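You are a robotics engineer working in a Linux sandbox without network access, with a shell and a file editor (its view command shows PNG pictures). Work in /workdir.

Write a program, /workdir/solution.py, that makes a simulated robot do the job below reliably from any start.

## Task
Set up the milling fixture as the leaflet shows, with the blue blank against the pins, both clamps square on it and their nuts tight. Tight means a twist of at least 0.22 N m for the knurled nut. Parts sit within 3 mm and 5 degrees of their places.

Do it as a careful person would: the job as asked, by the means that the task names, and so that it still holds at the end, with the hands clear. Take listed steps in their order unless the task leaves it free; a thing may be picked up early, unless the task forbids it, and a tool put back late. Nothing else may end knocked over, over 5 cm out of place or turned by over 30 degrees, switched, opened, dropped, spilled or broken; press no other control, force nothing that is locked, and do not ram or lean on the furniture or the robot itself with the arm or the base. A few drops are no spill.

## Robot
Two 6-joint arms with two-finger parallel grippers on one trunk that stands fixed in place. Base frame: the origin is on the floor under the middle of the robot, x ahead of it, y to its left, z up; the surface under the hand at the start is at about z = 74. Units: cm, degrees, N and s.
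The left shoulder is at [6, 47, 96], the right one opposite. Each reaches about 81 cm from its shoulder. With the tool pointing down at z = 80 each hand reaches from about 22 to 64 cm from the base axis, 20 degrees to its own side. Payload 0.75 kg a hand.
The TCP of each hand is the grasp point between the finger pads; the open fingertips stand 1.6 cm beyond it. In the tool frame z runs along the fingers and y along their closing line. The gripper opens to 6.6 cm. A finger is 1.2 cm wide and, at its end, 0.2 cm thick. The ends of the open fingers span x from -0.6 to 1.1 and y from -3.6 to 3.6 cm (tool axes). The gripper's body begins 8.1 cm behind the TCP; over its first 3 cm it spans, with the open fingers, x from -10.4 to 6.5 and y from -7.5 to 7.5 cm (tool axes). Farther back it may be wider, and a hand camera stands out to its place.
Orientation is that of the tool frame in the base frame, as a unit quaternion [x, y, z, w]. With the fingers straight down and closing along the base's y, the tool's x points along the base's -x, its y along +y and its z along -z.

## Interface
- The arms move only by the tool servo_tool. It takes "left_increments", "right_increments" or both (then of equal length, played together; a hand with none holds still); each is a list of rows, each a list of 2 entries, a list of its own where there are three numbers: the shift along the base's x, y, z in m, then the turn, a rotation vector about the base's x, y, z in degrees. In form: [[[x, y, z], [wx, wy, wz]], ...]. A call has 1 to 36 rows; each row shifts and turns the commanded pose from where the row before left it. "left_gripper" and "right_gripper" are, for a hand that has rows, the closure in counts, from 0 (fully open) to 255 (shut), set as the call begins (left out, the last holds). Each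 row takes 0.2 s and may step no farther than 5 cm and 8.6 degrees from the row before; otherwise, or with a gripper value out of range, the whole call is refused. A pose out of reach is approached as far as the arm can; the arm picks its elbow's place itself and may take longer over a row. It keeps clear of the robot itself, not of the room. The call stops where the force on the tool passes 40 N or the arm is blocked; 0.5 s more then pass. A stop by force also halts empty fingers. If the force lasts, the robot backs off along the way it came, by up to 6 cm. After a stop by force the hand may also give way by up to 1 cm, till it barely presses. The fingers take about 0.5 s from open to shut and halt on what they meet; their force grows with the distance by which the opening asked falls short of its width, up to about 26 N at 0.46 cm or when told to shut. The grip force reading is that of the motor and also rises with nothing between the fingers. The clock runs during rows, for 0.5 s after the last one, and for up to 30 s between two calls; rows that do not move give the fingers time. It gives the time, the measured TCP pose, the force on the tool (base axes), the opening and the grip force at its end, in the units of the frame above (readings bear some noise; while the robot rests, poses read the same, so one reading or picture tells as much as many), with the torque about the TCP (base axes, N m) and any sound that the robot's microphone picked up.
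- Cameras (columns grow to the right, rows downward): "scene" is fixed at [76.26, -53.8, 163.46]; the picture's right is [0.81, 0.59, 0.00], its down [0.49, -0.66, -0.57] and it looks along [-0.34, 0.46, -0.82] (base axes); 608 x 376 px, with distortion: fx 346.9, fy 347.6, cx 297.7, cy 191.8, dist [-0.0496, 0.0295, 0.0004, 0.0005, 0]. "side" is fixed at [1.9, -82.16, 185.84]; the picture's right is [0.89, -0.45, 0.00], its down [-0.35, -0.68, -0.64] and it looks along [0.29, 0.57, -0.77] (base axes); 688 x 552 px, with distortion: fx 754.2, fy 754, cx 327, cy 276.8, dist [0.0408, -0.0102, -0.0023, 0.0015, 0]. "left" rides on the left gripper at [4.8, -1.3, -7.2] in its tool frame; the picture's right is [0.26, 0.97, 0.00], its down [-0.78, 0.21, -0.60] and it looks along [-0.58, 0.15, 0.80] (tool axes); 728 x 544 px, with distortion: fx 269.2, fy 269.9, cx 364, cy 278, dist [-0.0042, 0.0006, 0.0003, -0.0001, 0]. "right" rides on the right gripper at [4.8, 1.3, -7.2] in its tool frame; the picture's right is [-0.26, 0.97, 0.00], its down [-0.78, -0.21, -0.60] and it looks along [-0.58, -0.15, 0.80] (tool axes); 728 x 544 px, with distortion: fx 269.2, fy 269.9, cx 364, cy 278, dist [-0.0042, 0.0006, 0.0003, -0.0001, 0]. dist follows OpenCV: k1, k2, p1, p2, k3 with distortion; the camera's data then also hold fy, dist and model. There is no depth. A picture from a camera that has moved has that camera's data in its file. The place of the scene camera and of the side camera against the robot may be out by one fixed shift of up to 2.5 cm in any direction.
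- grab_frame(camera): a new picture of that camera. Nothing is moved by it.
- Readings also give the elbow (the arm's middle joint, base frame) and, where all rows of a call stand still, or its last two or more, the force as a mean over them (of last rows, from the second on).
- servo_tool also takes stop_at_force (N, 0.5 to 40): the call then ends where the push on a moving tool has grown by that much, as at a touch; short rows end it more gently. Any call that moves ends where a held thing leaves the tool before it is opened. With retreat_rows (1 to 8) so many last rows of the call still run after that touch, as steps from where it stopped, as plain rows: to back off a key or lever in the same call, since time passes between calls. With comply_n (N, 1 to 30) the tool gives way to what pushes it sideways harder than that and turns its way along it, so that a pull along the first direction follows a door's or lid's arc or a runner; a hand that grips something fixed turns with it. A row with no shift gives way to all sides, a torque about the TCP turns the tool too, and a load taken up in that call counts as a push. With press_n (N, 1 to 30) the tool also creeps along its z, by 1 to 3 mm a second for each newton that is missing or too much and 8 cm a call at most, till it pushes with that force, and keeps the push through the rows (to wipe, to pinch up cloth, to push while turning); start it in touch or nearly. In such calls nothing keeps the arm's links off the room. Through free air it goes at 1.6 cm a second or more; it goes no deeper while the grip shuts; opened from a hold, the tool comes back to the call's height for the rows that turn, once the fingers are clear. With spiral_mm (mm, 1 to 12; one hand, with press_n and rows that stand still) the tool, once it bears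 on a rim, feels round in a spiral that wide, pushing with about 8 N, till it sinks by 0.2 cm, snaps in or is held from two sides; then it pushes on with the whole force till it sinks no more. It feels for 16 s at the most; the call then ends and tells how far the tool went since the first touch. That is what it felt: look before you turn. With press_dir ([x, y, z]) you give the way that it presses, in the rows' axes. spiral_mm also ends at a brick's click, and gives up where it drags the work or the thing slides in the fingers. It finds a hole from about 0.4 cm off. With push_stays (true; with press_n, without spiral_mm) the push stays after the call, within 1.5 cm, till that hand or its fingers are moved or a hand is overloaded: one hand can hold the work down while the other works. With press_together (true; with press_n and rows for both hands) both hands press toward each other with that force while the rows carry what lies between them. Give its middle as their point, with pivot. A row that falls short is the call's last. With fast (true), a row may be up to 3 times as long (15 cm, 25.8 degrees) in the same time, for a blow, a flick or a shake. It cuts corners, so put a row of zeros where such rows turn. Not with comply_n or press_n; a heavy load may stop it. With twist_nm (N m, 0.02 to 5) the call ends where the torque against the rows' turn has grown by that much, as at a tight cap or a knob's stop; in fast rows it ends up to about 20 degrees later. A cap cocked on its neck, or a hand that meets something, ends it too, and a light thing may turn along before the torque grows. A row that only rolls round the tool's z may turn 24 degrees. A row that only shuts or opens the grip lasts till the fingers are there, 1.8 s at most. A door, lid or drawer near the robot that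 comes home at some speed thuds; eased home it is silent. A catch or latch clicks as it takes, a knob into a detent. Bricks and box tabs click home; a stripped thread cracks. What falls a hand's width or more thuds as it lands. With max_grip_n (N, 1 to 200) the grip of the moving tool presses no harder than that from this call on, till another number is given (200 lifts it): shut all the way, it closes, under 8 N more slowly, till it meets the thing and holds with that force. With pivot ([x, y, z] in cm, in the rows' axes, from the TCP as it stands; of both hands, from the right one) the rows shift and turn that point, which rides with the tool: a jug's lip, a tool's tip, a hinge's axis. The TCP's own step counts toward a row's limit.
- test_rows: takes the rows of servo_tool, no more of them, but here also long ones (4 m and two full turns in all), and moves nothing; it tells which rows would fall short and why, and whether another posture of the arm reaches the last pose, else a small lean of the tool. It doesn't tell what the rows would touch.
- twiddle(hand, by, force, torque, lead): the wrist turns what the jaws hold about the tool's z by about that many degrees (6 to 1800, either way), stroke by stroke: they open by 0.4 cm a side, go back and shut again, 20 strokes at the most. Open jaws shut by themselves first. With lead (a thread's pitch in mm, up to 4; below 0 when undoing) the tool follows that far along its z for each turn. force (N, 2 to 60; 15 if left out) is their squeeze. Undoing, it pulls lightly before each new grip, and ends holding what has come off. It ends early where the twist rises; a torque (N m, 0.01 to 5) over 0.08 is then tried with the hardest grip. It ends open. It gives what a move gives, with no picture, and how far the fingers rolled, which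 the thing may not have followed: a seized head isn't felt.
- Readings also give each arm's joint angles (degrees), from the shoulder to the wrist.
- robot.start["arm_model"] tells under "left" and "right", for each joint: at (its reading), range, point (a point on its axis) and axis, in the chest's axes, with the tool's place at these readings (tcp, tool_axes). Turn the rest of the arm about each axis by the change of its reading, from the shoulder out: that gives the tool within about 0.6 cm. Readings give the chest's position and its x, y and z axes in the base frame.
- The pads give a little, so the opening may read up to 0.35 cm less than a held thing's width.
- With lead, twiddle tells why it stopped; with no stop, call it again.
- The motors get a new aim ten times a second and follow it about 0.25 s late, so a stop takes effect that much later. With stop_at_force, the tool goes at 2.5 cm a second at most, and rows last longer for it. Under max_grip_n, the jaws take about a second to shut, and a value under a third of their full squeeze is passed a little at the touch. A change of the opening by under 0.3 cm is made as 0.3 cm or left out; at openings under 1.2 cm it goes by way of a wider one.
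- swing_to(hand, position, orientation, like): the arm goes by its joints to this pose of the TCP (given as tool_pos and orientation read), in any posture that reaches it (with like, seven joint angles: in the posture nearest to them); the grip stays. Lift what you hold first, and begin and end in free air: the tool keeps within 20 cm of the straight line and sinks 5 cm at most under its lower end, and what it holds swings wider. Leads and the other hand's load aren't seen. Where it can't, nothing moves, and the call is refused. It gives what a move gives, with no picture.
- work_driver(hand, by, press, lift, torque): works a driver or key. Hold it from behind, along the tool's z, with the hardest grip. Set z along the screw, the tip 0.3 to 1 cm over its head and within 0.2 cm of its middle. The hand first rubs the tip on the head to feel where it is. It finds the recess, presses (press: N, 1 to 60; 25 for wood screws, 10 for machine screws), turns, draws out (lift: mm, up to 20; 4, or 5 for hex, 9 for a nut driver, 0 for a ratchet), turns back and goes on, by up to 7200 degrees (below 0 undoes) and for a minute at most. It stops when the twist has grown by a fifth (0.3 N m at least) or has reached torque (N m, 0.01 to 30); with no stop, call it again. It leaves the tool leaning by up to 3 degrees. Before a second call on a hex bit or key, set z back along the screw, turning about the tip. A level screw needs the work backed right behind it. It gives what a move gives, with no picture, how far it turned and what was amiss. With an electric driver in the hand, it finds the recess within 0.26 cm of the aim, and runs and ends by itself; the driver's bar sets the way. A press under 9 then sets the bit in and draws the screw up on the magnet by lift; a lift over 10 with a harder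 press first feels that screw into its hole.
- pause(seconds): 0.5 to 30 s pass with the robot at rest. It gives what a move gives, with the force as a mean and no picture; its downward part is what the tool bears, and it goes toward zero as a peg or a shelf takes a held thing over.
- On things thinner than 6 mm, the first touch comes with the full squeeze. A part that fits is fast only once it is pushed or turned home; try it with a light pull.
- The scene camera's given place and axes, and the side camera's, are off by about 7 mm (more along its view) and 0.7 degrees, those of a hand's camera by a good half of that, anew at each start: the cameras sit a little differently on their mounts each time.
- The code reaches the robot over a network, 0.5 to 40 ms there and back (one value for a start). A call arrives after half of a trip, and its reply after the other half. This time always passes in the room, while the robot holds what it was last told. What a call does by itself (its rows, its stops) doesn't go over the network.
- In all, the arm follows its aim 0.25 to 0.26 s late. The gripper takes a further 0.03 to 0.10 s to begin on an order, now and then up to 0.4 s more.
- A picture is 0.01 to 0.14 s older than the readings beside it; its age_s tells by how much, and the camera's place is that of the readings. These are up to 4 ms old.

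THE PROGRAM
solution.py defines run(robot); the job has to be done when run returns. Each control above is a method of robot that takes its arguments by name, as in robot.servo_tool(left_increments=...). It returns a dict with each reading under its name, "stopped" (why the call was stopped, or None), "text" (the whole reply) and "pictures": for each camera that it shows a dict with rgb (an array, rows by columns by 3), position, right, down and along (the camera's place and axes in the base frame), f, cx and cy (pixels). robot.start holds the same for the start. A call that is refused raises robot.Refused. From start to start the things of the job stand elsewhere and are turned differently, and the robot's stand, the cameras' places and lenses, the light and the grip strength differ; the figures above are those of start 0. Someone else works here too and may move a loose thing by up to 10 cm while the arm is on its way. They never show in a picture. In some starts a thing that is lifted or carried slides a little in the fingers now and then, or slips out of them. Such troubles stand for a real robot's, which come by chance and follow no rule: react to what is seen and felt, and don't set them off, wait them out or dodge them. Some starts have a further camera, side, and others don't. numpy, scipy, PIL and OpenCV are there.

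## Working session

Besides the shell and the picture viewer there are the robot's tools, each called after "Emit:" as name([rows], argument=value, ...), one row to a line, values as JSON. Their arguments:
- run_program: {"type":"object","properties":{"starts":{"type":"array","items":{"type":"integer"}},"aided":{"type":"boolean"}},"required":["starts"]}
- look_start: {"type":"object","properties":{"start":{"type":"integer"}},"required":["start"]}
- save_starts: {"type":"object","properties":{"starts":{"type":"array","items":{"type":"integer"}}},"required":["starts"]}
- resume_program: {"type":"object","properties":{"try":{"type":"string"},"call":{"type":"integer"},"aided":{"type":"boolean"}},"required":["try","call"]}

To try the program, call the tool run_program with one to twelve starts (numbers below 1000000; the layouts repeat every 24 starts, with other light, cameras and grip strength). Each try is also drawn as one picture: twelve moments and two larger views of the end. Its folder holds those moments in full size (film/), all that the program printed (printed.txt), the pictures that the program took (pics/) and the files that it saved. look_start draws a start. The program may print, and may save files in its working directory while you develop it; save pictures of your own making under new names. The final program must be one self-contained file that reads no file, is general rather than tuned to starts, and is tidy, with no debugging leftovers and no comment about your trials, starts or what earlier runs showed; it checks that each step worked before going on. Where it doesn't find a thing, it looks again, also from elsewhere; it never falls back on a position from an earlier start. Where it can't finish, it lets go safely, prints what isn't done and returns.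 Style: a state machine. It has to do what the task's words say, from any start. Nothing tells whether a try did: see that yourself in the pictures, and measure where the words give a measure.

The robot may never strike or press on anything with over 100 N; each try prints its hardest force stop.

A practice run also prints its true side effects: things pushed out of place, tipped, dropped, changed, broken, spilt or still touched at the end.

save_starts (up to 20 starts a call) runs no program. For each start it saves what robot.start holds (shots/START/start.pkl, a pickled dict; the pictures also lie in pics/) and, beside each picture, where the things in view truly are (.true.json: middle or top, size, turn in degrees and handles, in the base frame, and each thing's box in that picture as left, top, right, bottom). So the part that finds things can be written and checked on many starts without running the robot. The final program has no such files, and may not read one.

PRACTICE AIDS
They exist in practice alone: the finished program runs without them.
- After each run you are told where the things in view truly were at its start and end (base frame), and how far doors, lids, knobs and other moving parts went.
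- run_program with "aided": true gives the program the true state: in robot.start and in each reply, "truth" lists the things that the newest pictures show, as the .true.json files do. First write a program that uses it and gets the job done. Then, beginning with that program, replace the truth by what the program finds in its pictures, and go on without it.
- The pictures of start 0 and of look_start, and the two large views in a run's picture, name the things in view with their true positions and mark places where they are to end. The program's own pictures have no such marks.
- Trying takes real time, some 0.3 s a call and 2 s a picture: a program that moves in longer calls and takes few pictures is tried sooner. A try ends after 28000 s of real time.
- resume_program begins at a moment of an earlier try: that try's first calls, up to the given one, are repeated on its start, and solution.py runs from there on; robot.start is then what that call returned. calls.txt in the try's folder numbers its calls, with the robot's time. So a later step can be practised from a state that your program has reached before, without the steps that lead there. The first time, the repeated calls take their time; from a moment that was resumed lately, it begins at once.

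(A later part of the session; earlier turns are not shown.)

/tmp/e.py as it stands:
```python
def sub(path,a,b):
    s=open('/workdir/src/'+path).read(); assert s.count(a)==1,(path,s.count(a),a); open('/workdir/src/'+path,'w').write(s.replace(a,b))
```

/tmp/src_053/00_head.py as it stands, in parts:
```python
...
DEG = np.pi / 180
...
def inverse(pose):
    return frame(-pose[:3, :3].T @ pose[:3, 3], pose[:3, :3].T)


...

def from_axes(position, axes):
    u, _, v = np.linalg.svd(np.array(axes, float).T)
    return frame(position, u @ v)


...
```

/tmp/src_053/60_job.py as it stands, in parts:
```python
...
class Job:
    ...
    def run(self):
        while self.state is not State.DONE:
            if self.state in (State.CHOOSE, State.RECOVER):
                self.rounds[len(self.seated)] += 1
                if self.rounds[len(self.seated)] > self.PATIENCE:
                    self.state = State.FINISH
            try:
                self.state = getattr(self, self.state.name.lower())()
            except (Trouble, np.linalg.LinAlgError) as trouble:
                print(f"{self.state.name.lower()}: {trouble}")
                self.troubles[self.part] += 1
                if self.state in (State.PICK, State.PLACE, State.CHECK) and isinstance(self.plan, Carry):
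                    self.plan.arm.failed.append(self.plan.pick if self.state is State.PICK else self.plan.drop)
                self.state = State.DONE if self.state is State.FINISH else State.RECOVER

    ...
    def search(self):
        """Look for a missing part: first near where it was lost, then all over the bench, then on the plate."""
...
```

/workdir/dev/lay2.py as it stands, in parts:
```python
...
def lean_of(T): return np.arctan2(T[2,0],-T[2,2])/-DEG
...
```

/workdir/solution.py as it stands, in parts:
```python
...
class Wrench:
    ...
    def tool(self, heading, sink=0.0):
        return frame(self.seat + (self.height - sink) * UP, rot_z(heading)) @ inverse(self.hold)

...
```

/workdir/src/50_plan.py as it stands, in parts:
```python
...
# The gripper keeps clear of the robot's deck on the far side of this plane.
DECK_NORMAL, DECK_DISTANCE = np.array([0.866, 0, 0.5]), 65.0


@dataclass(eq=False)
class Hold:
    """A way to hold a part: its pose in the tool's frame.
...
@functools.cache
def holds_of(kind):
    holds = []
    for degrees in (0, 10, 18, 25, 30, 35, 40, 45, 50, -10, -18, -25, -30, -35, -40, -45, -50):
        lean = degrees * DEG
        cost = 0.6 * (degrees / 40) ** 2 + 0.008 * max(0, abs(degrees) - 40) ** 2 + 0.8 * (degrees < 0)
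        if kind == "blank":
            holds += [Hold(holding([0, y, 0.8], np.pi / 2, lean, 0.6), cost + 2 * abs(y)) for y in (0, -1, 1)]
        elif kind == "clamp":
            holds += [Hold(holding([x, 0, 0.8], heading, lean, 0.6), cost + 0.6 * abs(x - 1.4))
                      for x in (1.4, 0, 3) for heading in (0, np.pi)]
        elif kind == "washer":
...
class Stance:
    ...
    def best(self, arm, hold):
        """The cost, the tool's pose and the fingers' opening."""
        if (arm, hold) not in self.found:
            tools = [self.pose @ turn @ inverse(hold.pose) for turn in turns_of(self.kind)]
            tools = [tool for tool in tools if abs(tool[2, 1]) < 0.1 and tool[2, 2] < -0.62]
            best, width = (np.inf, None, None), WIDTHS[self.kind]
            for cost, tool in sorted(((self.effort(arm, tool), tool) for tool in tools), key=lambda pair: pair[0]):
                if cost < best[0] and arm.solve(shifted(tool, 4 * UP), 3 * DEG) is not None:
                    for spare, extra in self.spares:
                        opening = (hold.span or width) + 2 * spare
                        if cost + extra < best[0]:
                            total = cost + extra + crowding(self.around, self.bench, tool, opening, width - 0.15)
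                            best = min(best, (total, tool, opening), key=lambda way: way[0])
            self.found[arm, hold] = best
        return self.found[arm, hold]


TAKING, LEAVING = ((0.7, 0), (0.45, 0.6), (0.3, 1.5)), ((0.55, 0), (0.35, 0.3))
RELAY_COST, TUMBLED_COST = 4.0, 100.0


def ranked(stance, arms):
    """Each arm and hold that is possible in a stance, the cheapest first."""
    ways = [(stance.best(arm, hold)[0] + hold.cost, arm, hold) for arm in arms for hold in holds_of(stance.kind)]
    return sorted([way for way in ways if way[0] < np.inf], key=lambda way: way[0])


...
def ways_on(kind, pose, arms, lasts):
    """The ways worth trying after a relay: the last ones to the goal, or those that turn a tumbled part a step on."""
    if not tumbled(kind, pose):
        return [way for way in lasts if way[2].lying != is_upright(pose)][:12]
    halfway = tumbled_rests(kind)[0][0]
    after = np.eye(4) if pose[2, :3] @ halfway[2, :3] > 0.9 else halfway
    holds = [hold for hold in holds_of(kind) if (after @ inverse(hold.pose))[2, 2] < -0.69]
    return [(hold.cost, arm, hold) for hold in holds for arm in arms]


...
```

View /tmp/m.png

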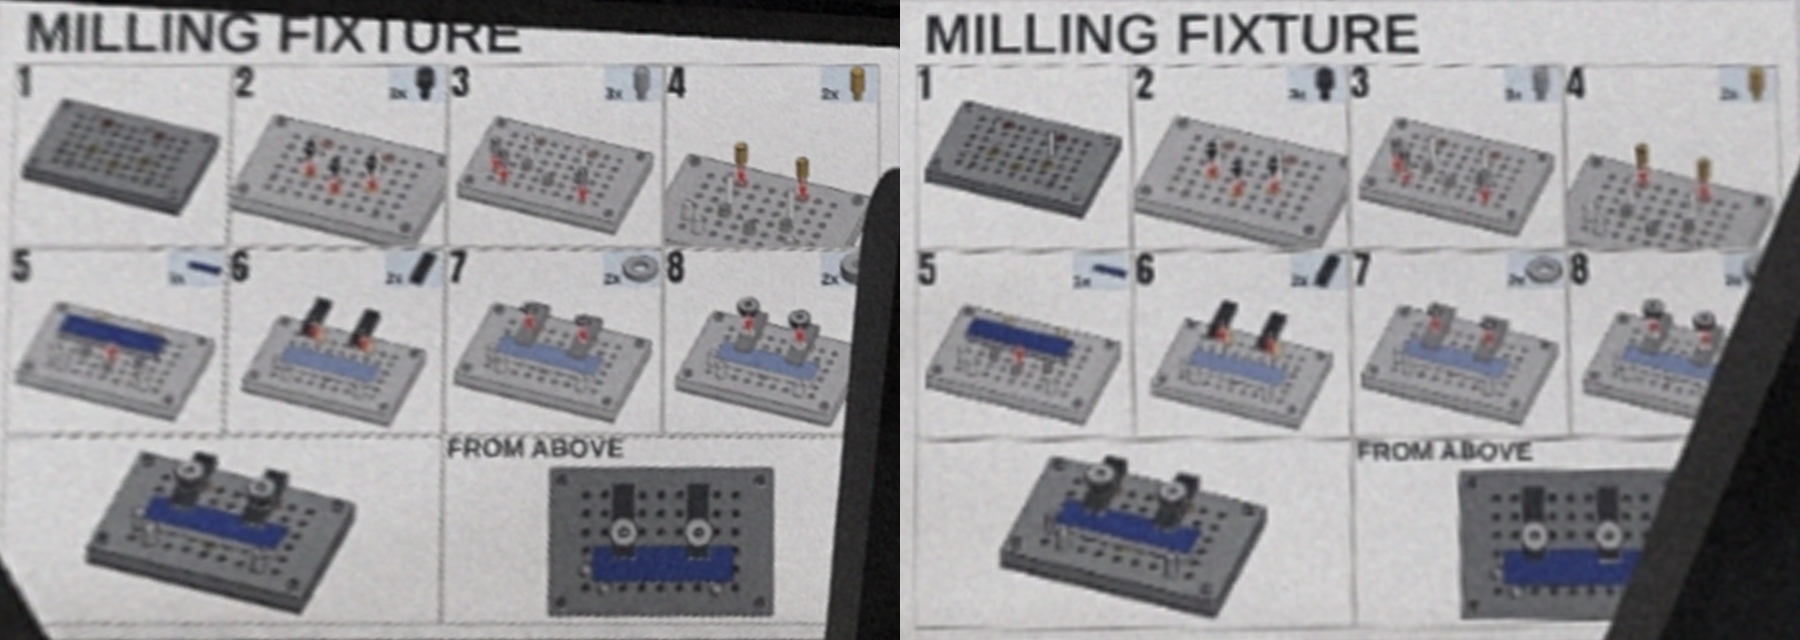

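```bash
cd /workdir; cat src/20_plate.py src/45_scout.py
```

```text
# ---------------------------------------------------------------- pictures

def camera_pose(picture):
    return from_axes(picture["position"], [picture["right"], picture["down"], picture["along"]])


class View:
    """A picture, its lens and the best known pose of its camera."""

    def __init__(self, picture):
        self.rgb = np.asarray(picture["rgb"], np.uint8)
        self.nominal = self.pose = camera_pose(picture)
        self.focal = np.array([picture["f"], picture.get("fy", picture["f"])], float)
        self.centre = np.array([picture["cx"], picture["cy"]], float)
        self.lens = np.array(picture.get("dist", np.zeros(5)), float)
        self.arm = self.tool = self.opening = self.field = self.colours = None
        self.fingers = []

    @property
    def eye(self):
        return self.pose[:3, 3]

    def project(self, points, pose=None):
        pose = self.pose if pose is None else pose
        local = (np.asarray(points, float) - pose[:3, 3]) @ pose[:3, :3]
        depth = np.maximum(local[..., 2], 1e-3)
        x, y = local[..., 0] / depth, local[..., 1] / depth
        k1, k2, p1, p2, _ = self.lens
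        r = np.minimum(x * x + y * y, 4)
        swell = 1 + k1 * r + k2 * r * r
        bent = [x * swell + 2 * p1 * x * y + p2 * (r + 2 * x * x), y * swell + p1 * (r + 2 * y * y) + 2 * p2 * x * y]
        return np.stack(bent, axis=-1) * self.focal + self.centre

    def rays(self, pixels):
        matrix = np.array([[self.focal[0], 0, self.centre[0]], [0, self.focal[1], self.centre[1]], [0, 0, 1]])
        flat = cv2.undistortPoints(np.asarray(pixels, float).reshape(-1, 1, 2), matrix, self.lens).reshape(-1, 2)
        return unit(np.c_[flat, np.ones(len(flat))] @ self.pose[:3, :3].T)

    def on_level(self, pixels, height):
        rays = self.rays(pixels)
        return self.eye + rays * ((height - self.eye[2]) / np.minimum(rays[:, 2], -1e-3))[:, None]

    def sample(self, image, points, outside=np.nan):
        return sample(image, self.project(points), outside)


def sample(image, pixels, outside=np.nan):
    """Interpolated values of an image at pixels of any shape."""
    flat = np.clip(pixels, -9, 9999).astype(np.float32).reshape(-1, 2)
    count, columns = len(flat), 1024
    flat = np.vstack([flat, np.zeros((-count % columns, 2), np.float32)]).reshape(-1, columns, 2)
    values = cv2.remap(image, flat, None, cv2.INTER_LINEAR, borderValue=(outside,) * 4)
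    return values.reshape((-1,) + image.shape[2:])[:count].reshape(pixels.shape[:-1] + image.shape[2:])


def level_grid(centre, half_x, half_y, per_cm):
    x, y = np.meshgrid(np.arange(-half_x, half_x, 1 / per_cm), np.arange(-half_y, half_y, 1 / per_cm), indexing="ij")
    return np.stack([x, y, np.zeros_like(x)], axis=-1) + centre


def disc(radius, half):
    steps = np.arange(-half, half + 1)
    return np.clip(radius + 0.5 - np.hypot(*np.meshgrid(steps, steps)), 0, 1).astype(np.float32)


# ---------------------------------------------------------------- the plate

PLATE_HEIGHT, PLATE_HALF = 2.4, np.array([8.0, 12.0])
HOLE_RADIUS = 0.44
HOLES = np.array([[2 * row - 5, 8 - 2 * column, 0] for row in range(6) for column in range(9)], float)
BUTTON_HOLES, PIN_HOLES, POST_HOLES, STUD_HOLES = (20, 13, 24), (9, 1, 7), (47, 51), (29, 33)
RINGS = np.full(len(HOLES), "-")
RINGS[list(BUTTON_HOLES)], RINGS[list(PIN_HOLES)], RINGS[list(POST_HOLES)] = "y", "w", "r"


def dark_spots(view, centre):
    """Hole-like spots on the level of the plate, each with the colour of the ring round it."""
    per_cm = 12
    grid = level_grid(centre, 22, 28, per_cm)
    image = view.sample(view.rgb.astype(np.float32), grid, 0)
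    light = image.max(axis=2)
    inner, ring = disc(0.33 * per_cm, 12), disc(0.8 * per_cm, 12) - disc(0.58 * per_cm, 12)
    around = cv2.erode(cv2.blur(light, (3, 3)), (ring > 0.5).astype(np.uint8))
    contrast = cv2.GaussianBlur((around - cv2.filter2D(light, -1, inner / inner.sum())) / (around + 15), (0, 0), 1.2)
    peaks = (contrast == cv2.dilate(contrast, np.ones((11, 11)))) & (contrast > 0.15)
    colours = cv2.filter2D(image, -1, ring / ring.sum())[peaks] + 1
    if len(colours) < 10:
        return grid[:0, 0], RINGS[:0]
    red, green, blue = (colours / np.median(colours, axis=0)).T
    white = np.minimum(np.minimum(red, green), blue) > 1.2
    return grid[peaks], np.select([red > 1.35 * green, green > 1.35 * blue, white], ["r", "y", "w"], "-")


def match_holes(view, centre):
    """Recognise the plate's pattern with no more than a rough camera pose: hole numbers and their pixels."""
    spots, colours = dark_spots(view, centre)
    seen, pattern = spots[:, 0] + 1j * spots[:, 1], HOLES[:, 0] + 1j * HOLES[:, 1]
    flat = np.c_[np.ones(len(HOLES)), HOLES[:, :2]]
    curved = np.c_[flat, HOLES[:, :2] ** 2, HOLES[:, 0] * HOLES[:, 1]]
    pairs = [(i, j) for i in np.flatnonzero(np.isin(colours, ["r", "y"])) for j in np.flatnonzero(RINGS == colours[i])]
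    best, match = 24, None
    for (i, j), (k, m) in itertools.combinations(pairs, 2):
        scale = (seen[i] - seen[k]) / (pattern[j] - pattern[m]) if j != m else 0
        if not 0.75 < abs(scale) < 1.3:
            continue
        expected = seen[i] + scale * (pattern - pattern[j])
        for _ in range(4):
            distance = np.abs(expected[:, None] - seen)
            nearest, close = distance.argmin(axis=1), distance.min(axis=1) < 0.5
            if close.sum() < 6:
                break
            design = flat if close.sum() < 14 else curved
            expected = design @ np.linalg.lstsq(design[close], seen[nearest[close]], rcond=1e-4)[0]
        agree = RINGS == colours[nearest]
        score = close.sum() + 3 * (close & agree & (RINGS != "-")).sum() - 3 * (close & ~agree).sum()
        if score > best:
            best, match = score, (np.flatnonzero(close), view.project(spots[nearest[close]]))
    return match


def measure_holes(view, plate, camera):
    """Hole numbers and exact pixels, near where a camera pose expects them."""
    per_cm, half, reach = 16, 10, 7
    offsets = level_grid(np.zeros(3), (half + reach + 0.5) / per_cm, (half + reach + 0.5) / per_cm, per_cm)
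    offsets[..., :2] += 0.5 / per_cm
    pixels = view.project(carry(plate, HOLES[:, None, None] + offsets), camera)
    patches = sample(view.rgb.max(axis=2).astype(np.float32), pixels)
    template, mask = -disc(HOLE_RADIUS * per_cm, half), disc(0.62 * per_cm, half)
    numbers, places = [], []
    for number, patch in enumerate(patches):
        if np.isnan(patch).any() or number in STUD_HOLES:
            continue
        fit = np.nan_to_num(cv2.matchTemplate(patch, template, cv2.TM_CCOEFF_NORMED, mask=mask), posinf=0)
        i, j = np.unravel_index(fit.argmax(), fit.shape)
        if fit[i, j] > 0.8 and 0 < min(i, j) and max(i, j) < 2 * reach:
            peak = [(a - c) / (2 * (a - 2 * b + c) - 1e-9) for a, b, c in (fit[i - 1:i + 2, j], fit[i, j - 1:j + 2])]
            numbers.append(number)
            places.append(HOLES[number] + np.array([i - reach + peak[0], j - reach + peak[1], 0]) / per_cm)
    return np.array(numbers, int), view.project(carry(plate, np.reshape(places, (-1, 3))), camera)


def resect(view, points, pixels, camera, doubt=(3, 0.2)):
    """The camera pose that shows points at pixels, its covariance, and each point's miss in pixels."""
    prior = 0.15 / np.repeat(doubt, 3)

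    def misses(step):
        return np.r_[(view.project(points, twisted(camera, step)) - pixels).ravel(), step * prior]

    fit = least_squares(misses, np.zeros(6), loss="cauchy", f_scale=0.4, x_scale=np.repeat([1, 0.05], 3))
    covariance = np.linalg.inv(fit.jac.T @ fit.jac + np.diag(prior ** 2) * 1e-3) * 0.2 ** 2
    return twisted(camera, fit.x), covariance, np.linalg.norm(fit.fun[:-6].reshape(-1, 2), axis=1)


def sight_plate(view, plate, camera, least=10, doubt=(3, 0.2)):
    """The camera's pose and covariance from the holes in its picture, or None."""
    for _ in range(2):
        numbers, pixels = measure_holes(view, plate, camera)
        if len(numbers) < least:
            return None
        camera, covariance, miss = resect(view, carry(plate, HOLES[numbers]), pixels, camera, doubt)
    return (camera, covariance) if (miss < 0.5).sum() >= least else None


class Survey:
    """Finds the plate, and by it each arm's joint offsets and camera mount."""

    DOUBT = np.r_[np.array([1.2, 0.3, 0.3, 3, 3, 3]) * DEG, [0.4] * 3, [0.4 * DEG] * 3, [0.5] * 3, [0.3 * DEG] * 2]

    def __init__(self, arms, bench):
        self.arms, self.bench = list(arms), bench
        self.plate = None
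        self.sightings = []
        self.values = np.zeros(4 + len(self.DOUBT) * len(self.arms))

    def count(self, arm):
        return sum(sighting[0] is arm for sighting in self.sightings)

    def add(self, view):
        """Use a hand camera's picture if it shows the plate."""
        camera, plate = view.pose, self.plate
        if self.count(view.arm) < 4:
            guess = np.r_[view.on_level(view.centre * [1, 0.6], self.bench)[0, :2], self.bench + PLATE_HEIGHT]
            match = match_holes(view, guess if plate is None else plate[:3, 3])
            if match is None:
                return False
            if plate is None:
                plate = self.place_plate(HOLES[match[0]], view.on_level(match[1], guess[2]))
            camera = resect(view, carry(plate, HOLES[match[0]]), match[1], camera)[0]
        found = sight_plate(view, plate, camera)
        if found is None:
            return False
        if self.plate is None:
            self.plate = plate
            self.values[:4] = *plate[:3, 3], rotvec(plate)[2]
        noise = np.diag(np.r_[[0.015] * 3, [0.04 * DEG] * 3] ** 2)
        whiten = np.linalg.cholesky(np.linalg.inv(found[1] + noise)).T
        self.sightings.append((view.arm, view.nominal, inverse(plate) @ found[0], whiten))
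        return True

    @staticmethod
    def place_plate(holes, places):
        a, b = holes - holes.mean(axis=0), places - places.mean(axis=0)
        turn = rot_z(np.arctan2(np.cross(a, b)[:, 2].sum(), (a * b).sum()))
        return frame(places.mean(axis=0) - turn @ holes.mean(axis=0), turn)

    def adopt(self, values):
        self.values, self.plate = values, frame(values[:3], rot_z(values[3]))
        for arm, errors in zip(self.arms, values[4:].reshape(len(self.arms), -1)):
            arm.adjust(errors)

    def solve(self):
        """Fit everything to all sightings; gives the typical miss, in units of its expected size."""
        doubt = np.tile(self.DOUBT, len(self.arms))

        def misses(values):
            self.adopt(values.copy())
            rows = [whiten @ twist(arm.true_camera(nominal), self.plate @ seen)
                    for arm, nominal, seen, whiten in self.sightings]
            return np.r_[np.ravel(rows), values[4:] / doubt, (values[2] - self.bench - PLATE_HEIGHT) / 0.5]

        fit = least_squares(misses, self.values, loss="soft_l1", f_scale=2, x_scale=np.r_[1, 1, 1, 0.02, doubt],
                            ftol=1e-4, max_nfev=30)
        self.adopt(fit.x)
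        return np.sqrt(np.mean(fit.fun[:6 * len(self.sightings)] ** 2))

# ---------------------------------------------------------------- looking round

BENCH = 74.0
# Place, heading and lean of the left hand; the right one mirrors them.
PARKED = ((28, 46, 97), 0, 0)
LOOKOUTS = (((38, 10, 94), -35, 6), ((30, 8, 94), -50, 0), ((29, 27, 95), -15, 0), ((44, 27, 95), -25, 15),
            ((46, 38, 95), -45, 0), ((46, 46, 95), 0, 15), ((30, 38, 95), -20, 0), PARKED)
PLATE_VIEWS = ((0, 0), (55, 5), (35, 30), (0, 40), (-35, 30), (-55, 5), (0, -20))


def posted(arm, post, swivel=0):
    (x, y, z), heading, lean = post
    side = np.sign(arm.shoulder[1])
    return tool_frame([x, side * y, z], side * (heading + swivel) * DEG, lean * DEG)


def view_pose(arm, target, distance, heading, lean, lowest):
    """A pose in reach, near the wished one, from which the camera sees a point clear of the fingers; or None."""
    sight = np.array([-np.sin(20 * DEG), 0, np.cos(20 * DEG)])
    changes = itertools.product(range(-30, 41, 5), range(0, 22, 2))
    for tilt, back in sorted(changes, key=lambda change: abs(change[0]) / 5 + change[1] / 2):
        tool = tool_frame((0, 0, 0), heading, lean + tilt * DEG)
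        tool = shifted(tool, target - carry(tool, arm.mount[:3, 3] + (distance + back) * sight))
        if tool[2, 3] > lowest and arm.solve(tool, -4 * DEG) is not None:
            return tool
    return None


def calibrate(arm, survey):
    """Look at the plate from many sides; gives the pictures."""
    views = []
    for post in LOOKOUTS:
        arm.swing(posted(arm, post))
        views.append(arm.look())
        if survey.add(views[-1]):
            break
    else:
        raise Trouble(f"the {arm.side} hand's camera does not find the plate")
    survey.solve()
    for heading, lean in PLATE_VIEWS:
        centre = survey.plate[:3, 3]
        tool = view_pose(arm, centre, 20, arm.bearing(centre) + heading * DEG, lean * DEG, BENCH + 12)
        if tool is not None:
            arm.swing(tool)
            views.append(arm.look())
            if survey.add(views[-1]):
                survey.solve()
    return views


def scan(arm, posts, swivel=0):
    views = []
    for post in posts:
        arm.swing(posted(arm, post, swivel), **arm.opened(FULL_OPENING))
        views.append(arm.look())
    return views
```

```bash
cd /workdir; cat src/30_shapes.py
```

```text
# ---------------------------------------------------------------- shapes

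def circle(radius, height, count=24):
    angles = (np.arange(count) + 0.5) * 2 * np.pi / count
    return np.c_[radius * np.cos(angles), radius * np.sin(angles), np.full(count, height)]


def box(xs, ys, zs):
    return np.array(list(itertools.product(xs, ys, zs)), float)


def rectangle(xs, ys, height):
    return box(xs, ys, [height])[[0, 1, 3, 2]]


def between(start, end, spacing):
    count = max(1, round(np.linalg.norm(np.subtract(end, start)) / spacing))
    return start + np.subtract(end, start) * ((np.arange(count) + 0.5) / count)[:, None]


class Shape:
    """A body made of convex solids, with the edges by which a camera knows it."""

    def __init__(self, spacing=0.2):
        self.spacing = spacing
        self.solids, self.barrels = [], []
        self.corners, self.points, self.tangents = np.zeros((3, 0, 3))

    def solid(self, corners):
        self.solids.append(np.unique(ConvexHull(corners).equations.round(3), axis=0))
        self.corners = np.vstack([self.corners, corners])
        self.middle = (self.corners.min(axis=0) + self.corners.max(axis=0)) / 2
        self.radius = np.linalg.norm(self.corners - self.middle, axis=1).max()
        return self

    def edges(self, starts, ends):
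        for start, end in zip(starts, ends):
            points = between(start, end, self.spacing)
            self.points = np.vstack([self.points, points])
            self.tangents = np.vstack([self.tangents, np.tile(unit(end - start), (len(points), 1))])
        return self

    def loop(self, corners):
        return self.edges(corners, np.roll(corners, -1, axis=0))

    def rim(self, radius, height):
        return self.loop(circle(radius, height, max(16, round(2 * np.pi * radius / self.spacing))))

    def barrel(self, radius, bottom, top):
        self.barrels.append((radius, between([0, 0, bottom], [0, 0, top], self.spacing)))
        return self.solid(np.vstack([circle(radius, bottom, 16), circle(radius, top, 16)]))

    def cap(self, radius, top, bevel):
        """The chamfered end of a barrel."""
        rings = [circle(radius, top - 0.5, 16), circle(radius, top - bevel, 16), circle(radius - bevel, top, 16)]
        return self.solid(np.vstack(rings)).rim(radius - bevel, top)

    def prism(self, near, far):
        return self.solid(np.vstack([near, far])).loop(near).loop(far).edges(near, far)

    def block(self, xs, ys, zs):
        return self.prism(rectangle(xs, ys, zs[0]), rectangle(xs, ys, zs[1]))

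    def skin(self):
        """Points on the body that anything running into it would meet."""
        sides = [axis[::2] + offset for radius, axis in self.barrels for offset in circle(radius, 0, 8)]
        return np.vstack([self.points[::2], *sides])

    def distance(self, points):
        """How far points in the shape's frame lie outside it, at the least."""
        return np.min([(points @ planes[:, :3].T + planes[:, 3]).max(axis=-1) for planes in self.solids], axis=0)

    def hides(self, points, eye, margin):
        """Which points lie behind the shape, grown by a margin; all in the shape's frame."""
        hidden = np.zeros(len(points), bool)
        for planes in self.solids:
            gap = points @ planes[:, :3].T + planes[:, 3] - margin
            slope = (eye - points) @ planes[:, :3].T
            cross = -gap / np.where(slope == 0, 1e-9, slope)
            enter = np.where(slope < 0, cross, 0).max(axis=1).clip(min=0)
            hidden |= enter < np.where(slope >= 0, cross, 1).min(axis=1).clip(max=1)
        return hidden

    def outline(self, eye):
        """Points and directions of the edges and silhouettes seen from an eye; all in the shape's frame."""
        points, tangents = [self.points], [self.tangents]
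        for radius, axis in self.barrels:
            turn = np.arccos(min(1, radius / max(np.hypot(*eye[:2]), 1e-6)))
            for angle in np.arctan2(eye[1], eye[0]) + np.array([turn, -turn]):
                points.append(axis + radius * np.array([np.cos(angle), np.sin(angle), 0]))
                tangents.append(np.tile(UP, (len(axis), 1)))
        points, tangents = np.vstack(points), np.vstack(tangents)
        seen = ~self.hides(points, eye, -0.015) & (np.abs((unit(eye - points) * tangents).sum(axis=1)) < 0.97)
        return points[seen], tangents[seen]


SHANK, HEAD_RADIUS, SHANK_RADIUS = 1.4, 0.7, 0.39


def peg_shape(length, bevel):
    tip, neck = 0.12, SHANK + 0.04
    shape = Shape(0.16).barrel(SHANK_RADIUS, tip, neck).barrel(HEAD_RADIUS, neck, length - bevel)
    return shape.rim(SHANK_RADIUS, tip).rim(HEAD_RADIUS, neck).cap(HEAD_RADIUS, length, bevel)


def nut_shape():
    """A knurled disc on a hub."""
    shape = Shape(0.25).barrel(0.9, 0, 0.58).barrel(1.51, 0.58, 1.64)
    return shape.cap(1.51, 1.7, 0.06).rim(1.51, 0.58).rim(0.48, 1.7).rim(0.9, 0).rim(0.48, 0)


def clamp_shape():
    """A strap clamp, its slot on the z axis and its nose toward -x."""
    side = np.array([[-2.8, 0, 0], [5.2, 0, 0], [5.2, 0, 1.2], [-1.5, 0, 1.2], [-2.8, 0, 0.5]])
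    slot = circle(0.475, 1.2, 16)
    slot[:, 0] += 0.25 * np.sign(slot[:, 0])
    return Shape(0.25).prism(side - [0, 1.2, 0], side + [0, 1.2, 0]).loop(slot).loop(slot * [1, 1, 0])


def finger_shape(side):
    """A finger, its pad in the plane y = 0."""
    shape = Shape(0.5)
    sections = [rectangle(xs, side * np.array(ys), z) for xs, ys, z in (
        ((-0.2, 0.95), (0, 0.2), 1.6), ((-2.2, 2.15), (0.5, 2.5), -4.0), ((-2.6, 3.3), (0.6, 2.9), -5.2),
        ((-2.0, 3.0), (0.7, 2.9), -7.3))]
    for near, far in zip(sections, sections[1:]):
        shape.prism(near, far)
    return shape


def plate_shape():
    shape = Shape(0.5).block((-8, 8), (-12, 12), (-PLATE_HEIGHT, 0))
    for corner in box((-6.7, 6.7), (-10.7, 10.7), [0]):
        shape.prism(corner + circle(0.7, 0, 8), corner + circle(0.7, 0.7, 8))
    return shape


def board_shape():
    shape = Shape(0.5).block((-6, 6), (-2.5, 2.5), (0, 0.8))
    for x in (-3, 3):
        shape.solid(np.vstack([circle(0.8, 0.8, 8), circle(0.8, 1.7, 8)]) + [x, 0, 0])
    return shape


def leaflet_shape():
    """A sheet that leans back from its foot on the y axis, with the base under it."""
    sheet = np.array([[0, -21, 0.3], [0, 21, 0.3], [14.1, 21, 26.7], [14.1, -21, 26.7]])
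    shape = Shape(0.8).solid(np.vstack([sheet, rectangle((0, 19.5), (-21, 21), 0)])).loop(sheet)
    shape.skin = np.vstack([between(a, b, 2) for a, b in zip(between(*sheet[:2], 2), between(*sheet[:1:-1], 2))])
    return shape


def palm_shape():
    """The gripper behind its fingers: rail, camera, bracket and motor."""
    shape = Shape().solid(box((-3, 3.5), (-7.5, 7.5), (-11, -7.3))).solid(box((3.5, 6.8), (-3, 3), (-11, -6.3)))
    return shape.solid(box((-10.4, 0), (-3, 3), (-15, -9))).solid(box((-4.5, 5), (-4.5, 4.5), (-24, -11)))


SHAPES = {
    "button": peg_shape(2.6, 0.06),
    "pin": peg_shape(3.6, 0.2),
    "post": peg_shape(3.8, 0.06),
    "blank": Shape(0.4).block((-1.9, 1.9), (-7.5, 7.5), (0, 1.2)),
    "clamp": clamp_shape(),
    "washer": Shape().barrel(1.1, 0, 0.4).rim(1.1, 0.38).rim(1.1, 0.02).rim(0.44, 0.38),
    "nut": nut_shape(),
    "stud": Shape().barrel(0.39, 0, 4.85).rim(0.39, 4.85),
    "stand": Shape(0.7).block((-7, 7), (-7.5, 7.5), (0, 2.2)),
    "board": board_shape(),
    "plate": plate_shape(),
    "leaflet": leaflet_shape(),
}
FINGERS, PALM = {side: finger_shape(side) for side in (1, -1)}, palm_shape()


def fingers_at(tool, opening):
    return [(FINGERS[side], tool @ frame([0, side * opening / 2, 0])) for side in FINGERS]


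# ---------------------------------------------------------------- fitting shapes to pictures

def edge_field(view):
    """Per pixel, how clear an edge runs through it, as a vector at twice the angle of the edge's normal."""
    if view.field is None:
        tone = np.log(cv2.GaussianBlur(view.rgb.astype(np.float32), (0, 0), 0.8) + 25)
        tone += 4 * (tone - tone.mean(axis=2, keepdims=True))
        dx, dy = cv2.Sobel(tone, -1, 1, 0, scale=1 / 8), cv2.Sobel(tone, -1, 0, 1, scale=1 / 8)
        doubled = np.stack([(dx * dx - dy * dy).mean(axis=2), 2 * (dx * dy).mean(axis=2)], axis=-1)
        size = np.linalg.norm(doubled, axis=2) + 1e-9
        ridge = np.maximum(np.sqrt(size) - 0.9 * cv2.GaussianBlur(np.sqrt(size), (0, 0), 2.0), 0)
        view.field = doubled * (ridge / (ridge + 0.008) / size)[..., None]
    return view.field


def in_sight(view, points, bodies):
    """Which points are in the picture and hidden neither by the hand's fingers nor by the given bodies."""
    pixels = view.project(points)
    seen = np.all((pixels > 4) & (pixels < np.array(view.rgb.shape[1::-1]) - 5), axis=1)
    seen &= (points - view.eye) @ view.pose[:3, 2] > 2
    way = unit(points.mean(axis=0) - view.eye)
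    spread = np.linalg.norm(points - points.mean(axis=0), axis=1).max()
    for shape, pose in [*view.fingers, *bodies]:
        if np.linalg.norm(np.cross(carry(pose, shape.middle) - view.eye, way)) < shape.radius + spread:
            back = inverse(pose)
            seen &= ~shape.hides(carry(back, points + 0.15 * unit(view.eye - points)), carry(back, view.eye), 0.04)
    return seen


class Trace:
    """A shape's outline in a picture, and how it moves when the shape does."""

    def __init__(self, view, shape, pose, bodies=()):
        self.view = view
        points, tangents = shape.outline(carry(inverse(pose), view.eye))
        points, tangents = carry(pose, points), tangents @ pose[:3, :3].T
        seen = in_sight(view, points, bodies)
        self.points, self.share = points[seen], seen.mean()
        self.pixels = view.project(self.points)
        self.along = unit(view.project(self.points + 0.01 * tangents[seen]) - self.pixels)
        self.normals = self.along[:, ::-1] * [1, -1]

    def motion(self, freedoms, pivot):
        """Pixels moved per unit of each freedom: freedom by point by axis."""
        moved = self.points + 0.01 * (freedoms[:, None, :3] + np.cross(freedoms[:, None, 3:], self.points - pivot))
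        return (self.view.project(moved) - self.pixels) / 0.01

    def support(self, pixels):
        """How well edges in the picture bear out each point, from -1 to 1."""
        x, y = self.normals.T
        return (sample(edge_field(self.view), pixels, 0) * np.stack([x * x - y * y, 2 * x * y], axis=1)).sum(axis=-1)

    def steps(self, offsets):
        """The change of colour across the outline, at offsets along its normals."""
        across = np.r_[offsets - 0.6, offsets + 0.6][:, None, None] * self.normals[:, None, None]
        along = np.array([-1.0, 0, 1.0])[:, None] * self.along[:, None, None]
        colours = sample(self.view.rgb.astype(np.float32), self.pixels[:, None, None] + across + along, 0).mean(axis=2)
        step = np.linalg.norm(colours[:, :len(offsets)] - colours[:, len(offsets):], axis=-1)
        return step / (step.max(axis=1, keepdims=True) + 0.06 * (colours.mean(axis=(1, 2))[:, None] + 25))


def traces_of(shape, pose, views, bodies):
    return [trace for trace in (Trace(view, shape, pose, bodies) for view in views) if len(trace.points) >= 8]


def support_of(traces):
    return np.concatenate([trace.support(trace.pixels) for trace in traces]).mean() if traces else 0.0


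def moved(pose, step, pivot):
    return frame(pivot + step[:3], rot(step[3:])) @ shifted(pose, -pivot)


def search(shape, pose, views, freedoms, bodies=(), pivot=None):
    """The best supported pose within one unit of each freedom (a row of shift and turn)."""
    pivot = carry(pose, shape.middle) if pivot is None else pivot
    traces = traces_of(shape, pose, views, bodies)
    if not traces:
        return pose
    motions = [trace.motion(freedoms, pivot) for trace in traces]
    counts = np.max([np.linalg.norm(motion, axis=2).mean(axis=1) for motion in motions], axis=0) / 1.2
    counts = np.ceil(counts / max(1, (np.prod(2 * counts + 1) / 4000) ** (1 / len(counts)))).astype(int)
    grid = np.array(list(itertools.product(*[np.linspace(-1, 1, 2 * count + 1) for count in counts])))
    total = sum(trace.support(trace.pixels + np.tensordot(grid, motion, 1)).sum(axis=1)
                for trace, motion in zip(traces, motions))
    total = total / sum(len(trace.points) for trace in traces) - 0.02 * (grid ** 2).sum(axis=1)
    return moved(pose, grid[total.argmax()] @ freedoms, pivot)


def refine(shape, pose, views, freedoms, bodies=(), pivot=None):
    """Fit a pose that is right to about two pixels; gives it with its support."""
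    pivot = carry(pose, shape.middle) if pivot is None else pivot
    offsets, total = np.arange(-3.5, 3.6, 0.5), np.zeros(len(freedoms))
    for width in (1.5, 1.0):
        traces = traces_of(shape, pose, views, bodies)
        if not traces:
            return pose, 0.0
        design = np.vstack([(trace.motion(freedoms, pivot) * trace.normals).sum(axis=2).T for trace in traces])
        steps = np.vstack([trace.steps(offsets) for trace in traces]) ** 3
        change = np.zeros(len(freedoms))
        for _ in range(10):
            weights = steps * np.exp(-0.5 * ((offsets - (design @ change)[:, None]) / width) ** 2)
            mass = weights.sum(axis=1) + 1e-9
            weighted = design.T * mass / (mass + 0.5)
            change = np.linalg.solve(weighted @ design + 8 * np.eye(len(change)),
                                     weighted @ (weights @ offsets / mass) - 8 * total)
        pose, total = moved(pose, change @ freedoms, pivot), total + change
    return pose, support_of(traces_of(shape, pose, views, bodies))


def fit_shape(shape, pose, views, coarse, fine, bodies, pivot=None):
    """Search within coarse freedoms and refine within fine ones; a long shape is also tried along its length."""
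    def fit_from(start):
        for span in (1, 0.35):
            start = search(shape, start, views, coarse * span, bodies, pivot)
        return refine(shape, start, views, fine, bodies, pivot)

    best, sizes = fit_from(pose), np.ptp(shape.corners, axis=0)
    if sizes.max() > 3 * np.median(sizes):
        along = np.r_[3.5 * best[0][:3, sizes.argmax()], 0, 0, 0]
        other = fit_from(search(shape, best[0], views, along[None], bodies))
        best = other if other[1] > best[1] + 0.03 else best
    return best


def level_freedoms(shift, turn=0.0, rise=0.0):
    sizes = np.array([shift, shift, rise, 0, 0, turn])
    return np.diag(sizes)[sizes > 0]
```

```bash
cd /workdir; python3 - <<'E'
import numpy as np; print(issubclass(np.linalg.LinAlgError,ValueError))
exec(open('/tmp/e.py').read())
sub('50_plan.py','tool[2, 2] < -0.62]','lean_of(tool) < 52 * DEG]')
sub('50_plan.py','if (after @ inverse(hold.pose))[2, 2] < -0.69]','if lean_of(after @ inverse(hold.pose)) < 46 * DEG]')
sub('00_head.py','''def from_axes(''','''def lean_of(tool):
    return np.arctan2(np.hypot(tool[0, 2], tool[1, 2]), -tool[2, 2])


def from_axes(''')
sub('60_job.py','except (Trouble, np.linalg.LinAlgError) as trouble:','except (Trouble, ValueError, cv2.error) as trouble:')
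sub('50_plan.py','''DECK_NORMAL, DECK_DISTANCE = np.array([0.866, 0, 0.5]), 65.0
''','''DECK_NORMAL, DECK_DISTANCE = np.array([0.866, 0, 0.5]), 65.0
# The fingers' spare room on each side as they take or leave a part, each with its cost.
TAKING, LEAVING = ((0.7, 0), (0.45, 0.6), (0.3, 1.5)), ((0.55, 0), (0.35, 0.3))
RELAY_COST, TUMBLED_COST = 4.0, 100.0
''')
sub('50_plan.py','''TAKING, LEAVING = ((0.7, 0), (0.45, 0.6), (0.3, 1.5)), ((0.55, 0), (0.35, 0.3))
RELAY_COST, TUMBLED_COST = 4.0, 100.0


def ranked''','''def ranked''')
sub('50_plan.py','''def holds_of(kind):
''','''def holds_of(kind):
    """The ways to hold a kind of part, upright or lying, at each lean of the fingers."""
''')
E
sed -n 1,12p src/50_plan.py; awk 'length>120' src/*.py; bash dev/build.sh dev/rec.py dev/t.py; (cd dev; timeout 280 python3 dry.py 013_start0 2>&1 | tail -5) ; timeout 200 python3 dev/t48.py 032_start60 2>&1 | tail -5; bash dev/build.sh; python3 -m pyflakes solution.py 2>&1 | head; python3 - <<'E'
import ast,re
s=open('/workdir/solution.py').read(); t=ast.parse(s)
names=[n.name for n in ast.walk(t) if isinstance(n,(ast.FunctionDef,ast.ClassDef))]+[x.id for n in t.body if isinstance(n,ast.Assign) for g in n.targets for x in ast.walk(g) if isinstance(x,ast.Name)]
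print('unused:',[n for n in names if len(re.findall(r'\b'+n+r'\b',s))<2])
print([l for l in s.split('\n') if re.search(r'open\(|pickle|truth|start ?\d|trial|debug',l)])
E
tail -5 solution.py; wc -l solution.py
```

```text
True

# ---------------------------------------------------------------- planning

# The gripper keeps clear of the robot's deck on the far side of this plane.
DECK_NORMAL, DECK_DISTANCE = np.array([0.866, 0, 0.5]), 65.0
# The fingers' spare room on each side as they take or leave a part, each with its cost.
TAKING, LEAVING = ((0.7, 0), (0.45, 0.6), (0.3, 1.5)), ((0.55, 0), (0.35, 0.3))
RELAY_COST, TUMBLED_COST = 4.0, 100.0


@dataclass(eq=False)
class Hold:
013_start0 16s sim 575 buR25 buR18 buL45(5) piR18 piL18 piL45 poR18 poR18 blR25 clR10 clR0 waR0 waR0 nuR0 [r308] nuR0 [r308]
032_start60 missing {} new []
python3.13: No module named pyflakes
unused: ['inspect', 'recover', 'finish']
[]
        return State.DONE


def run(robot):
    Job(robot).run()
2313 solution.py
```

```bash
cd /workdir; wc -l solution.py; grep -n "open(\|np.save\|imwrite\|pickle" solution.py | head; ls runs | tail -5
```

```text
2313 solution.py
053_start111
053_start114
053_start115
053_start120
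053_start122
```

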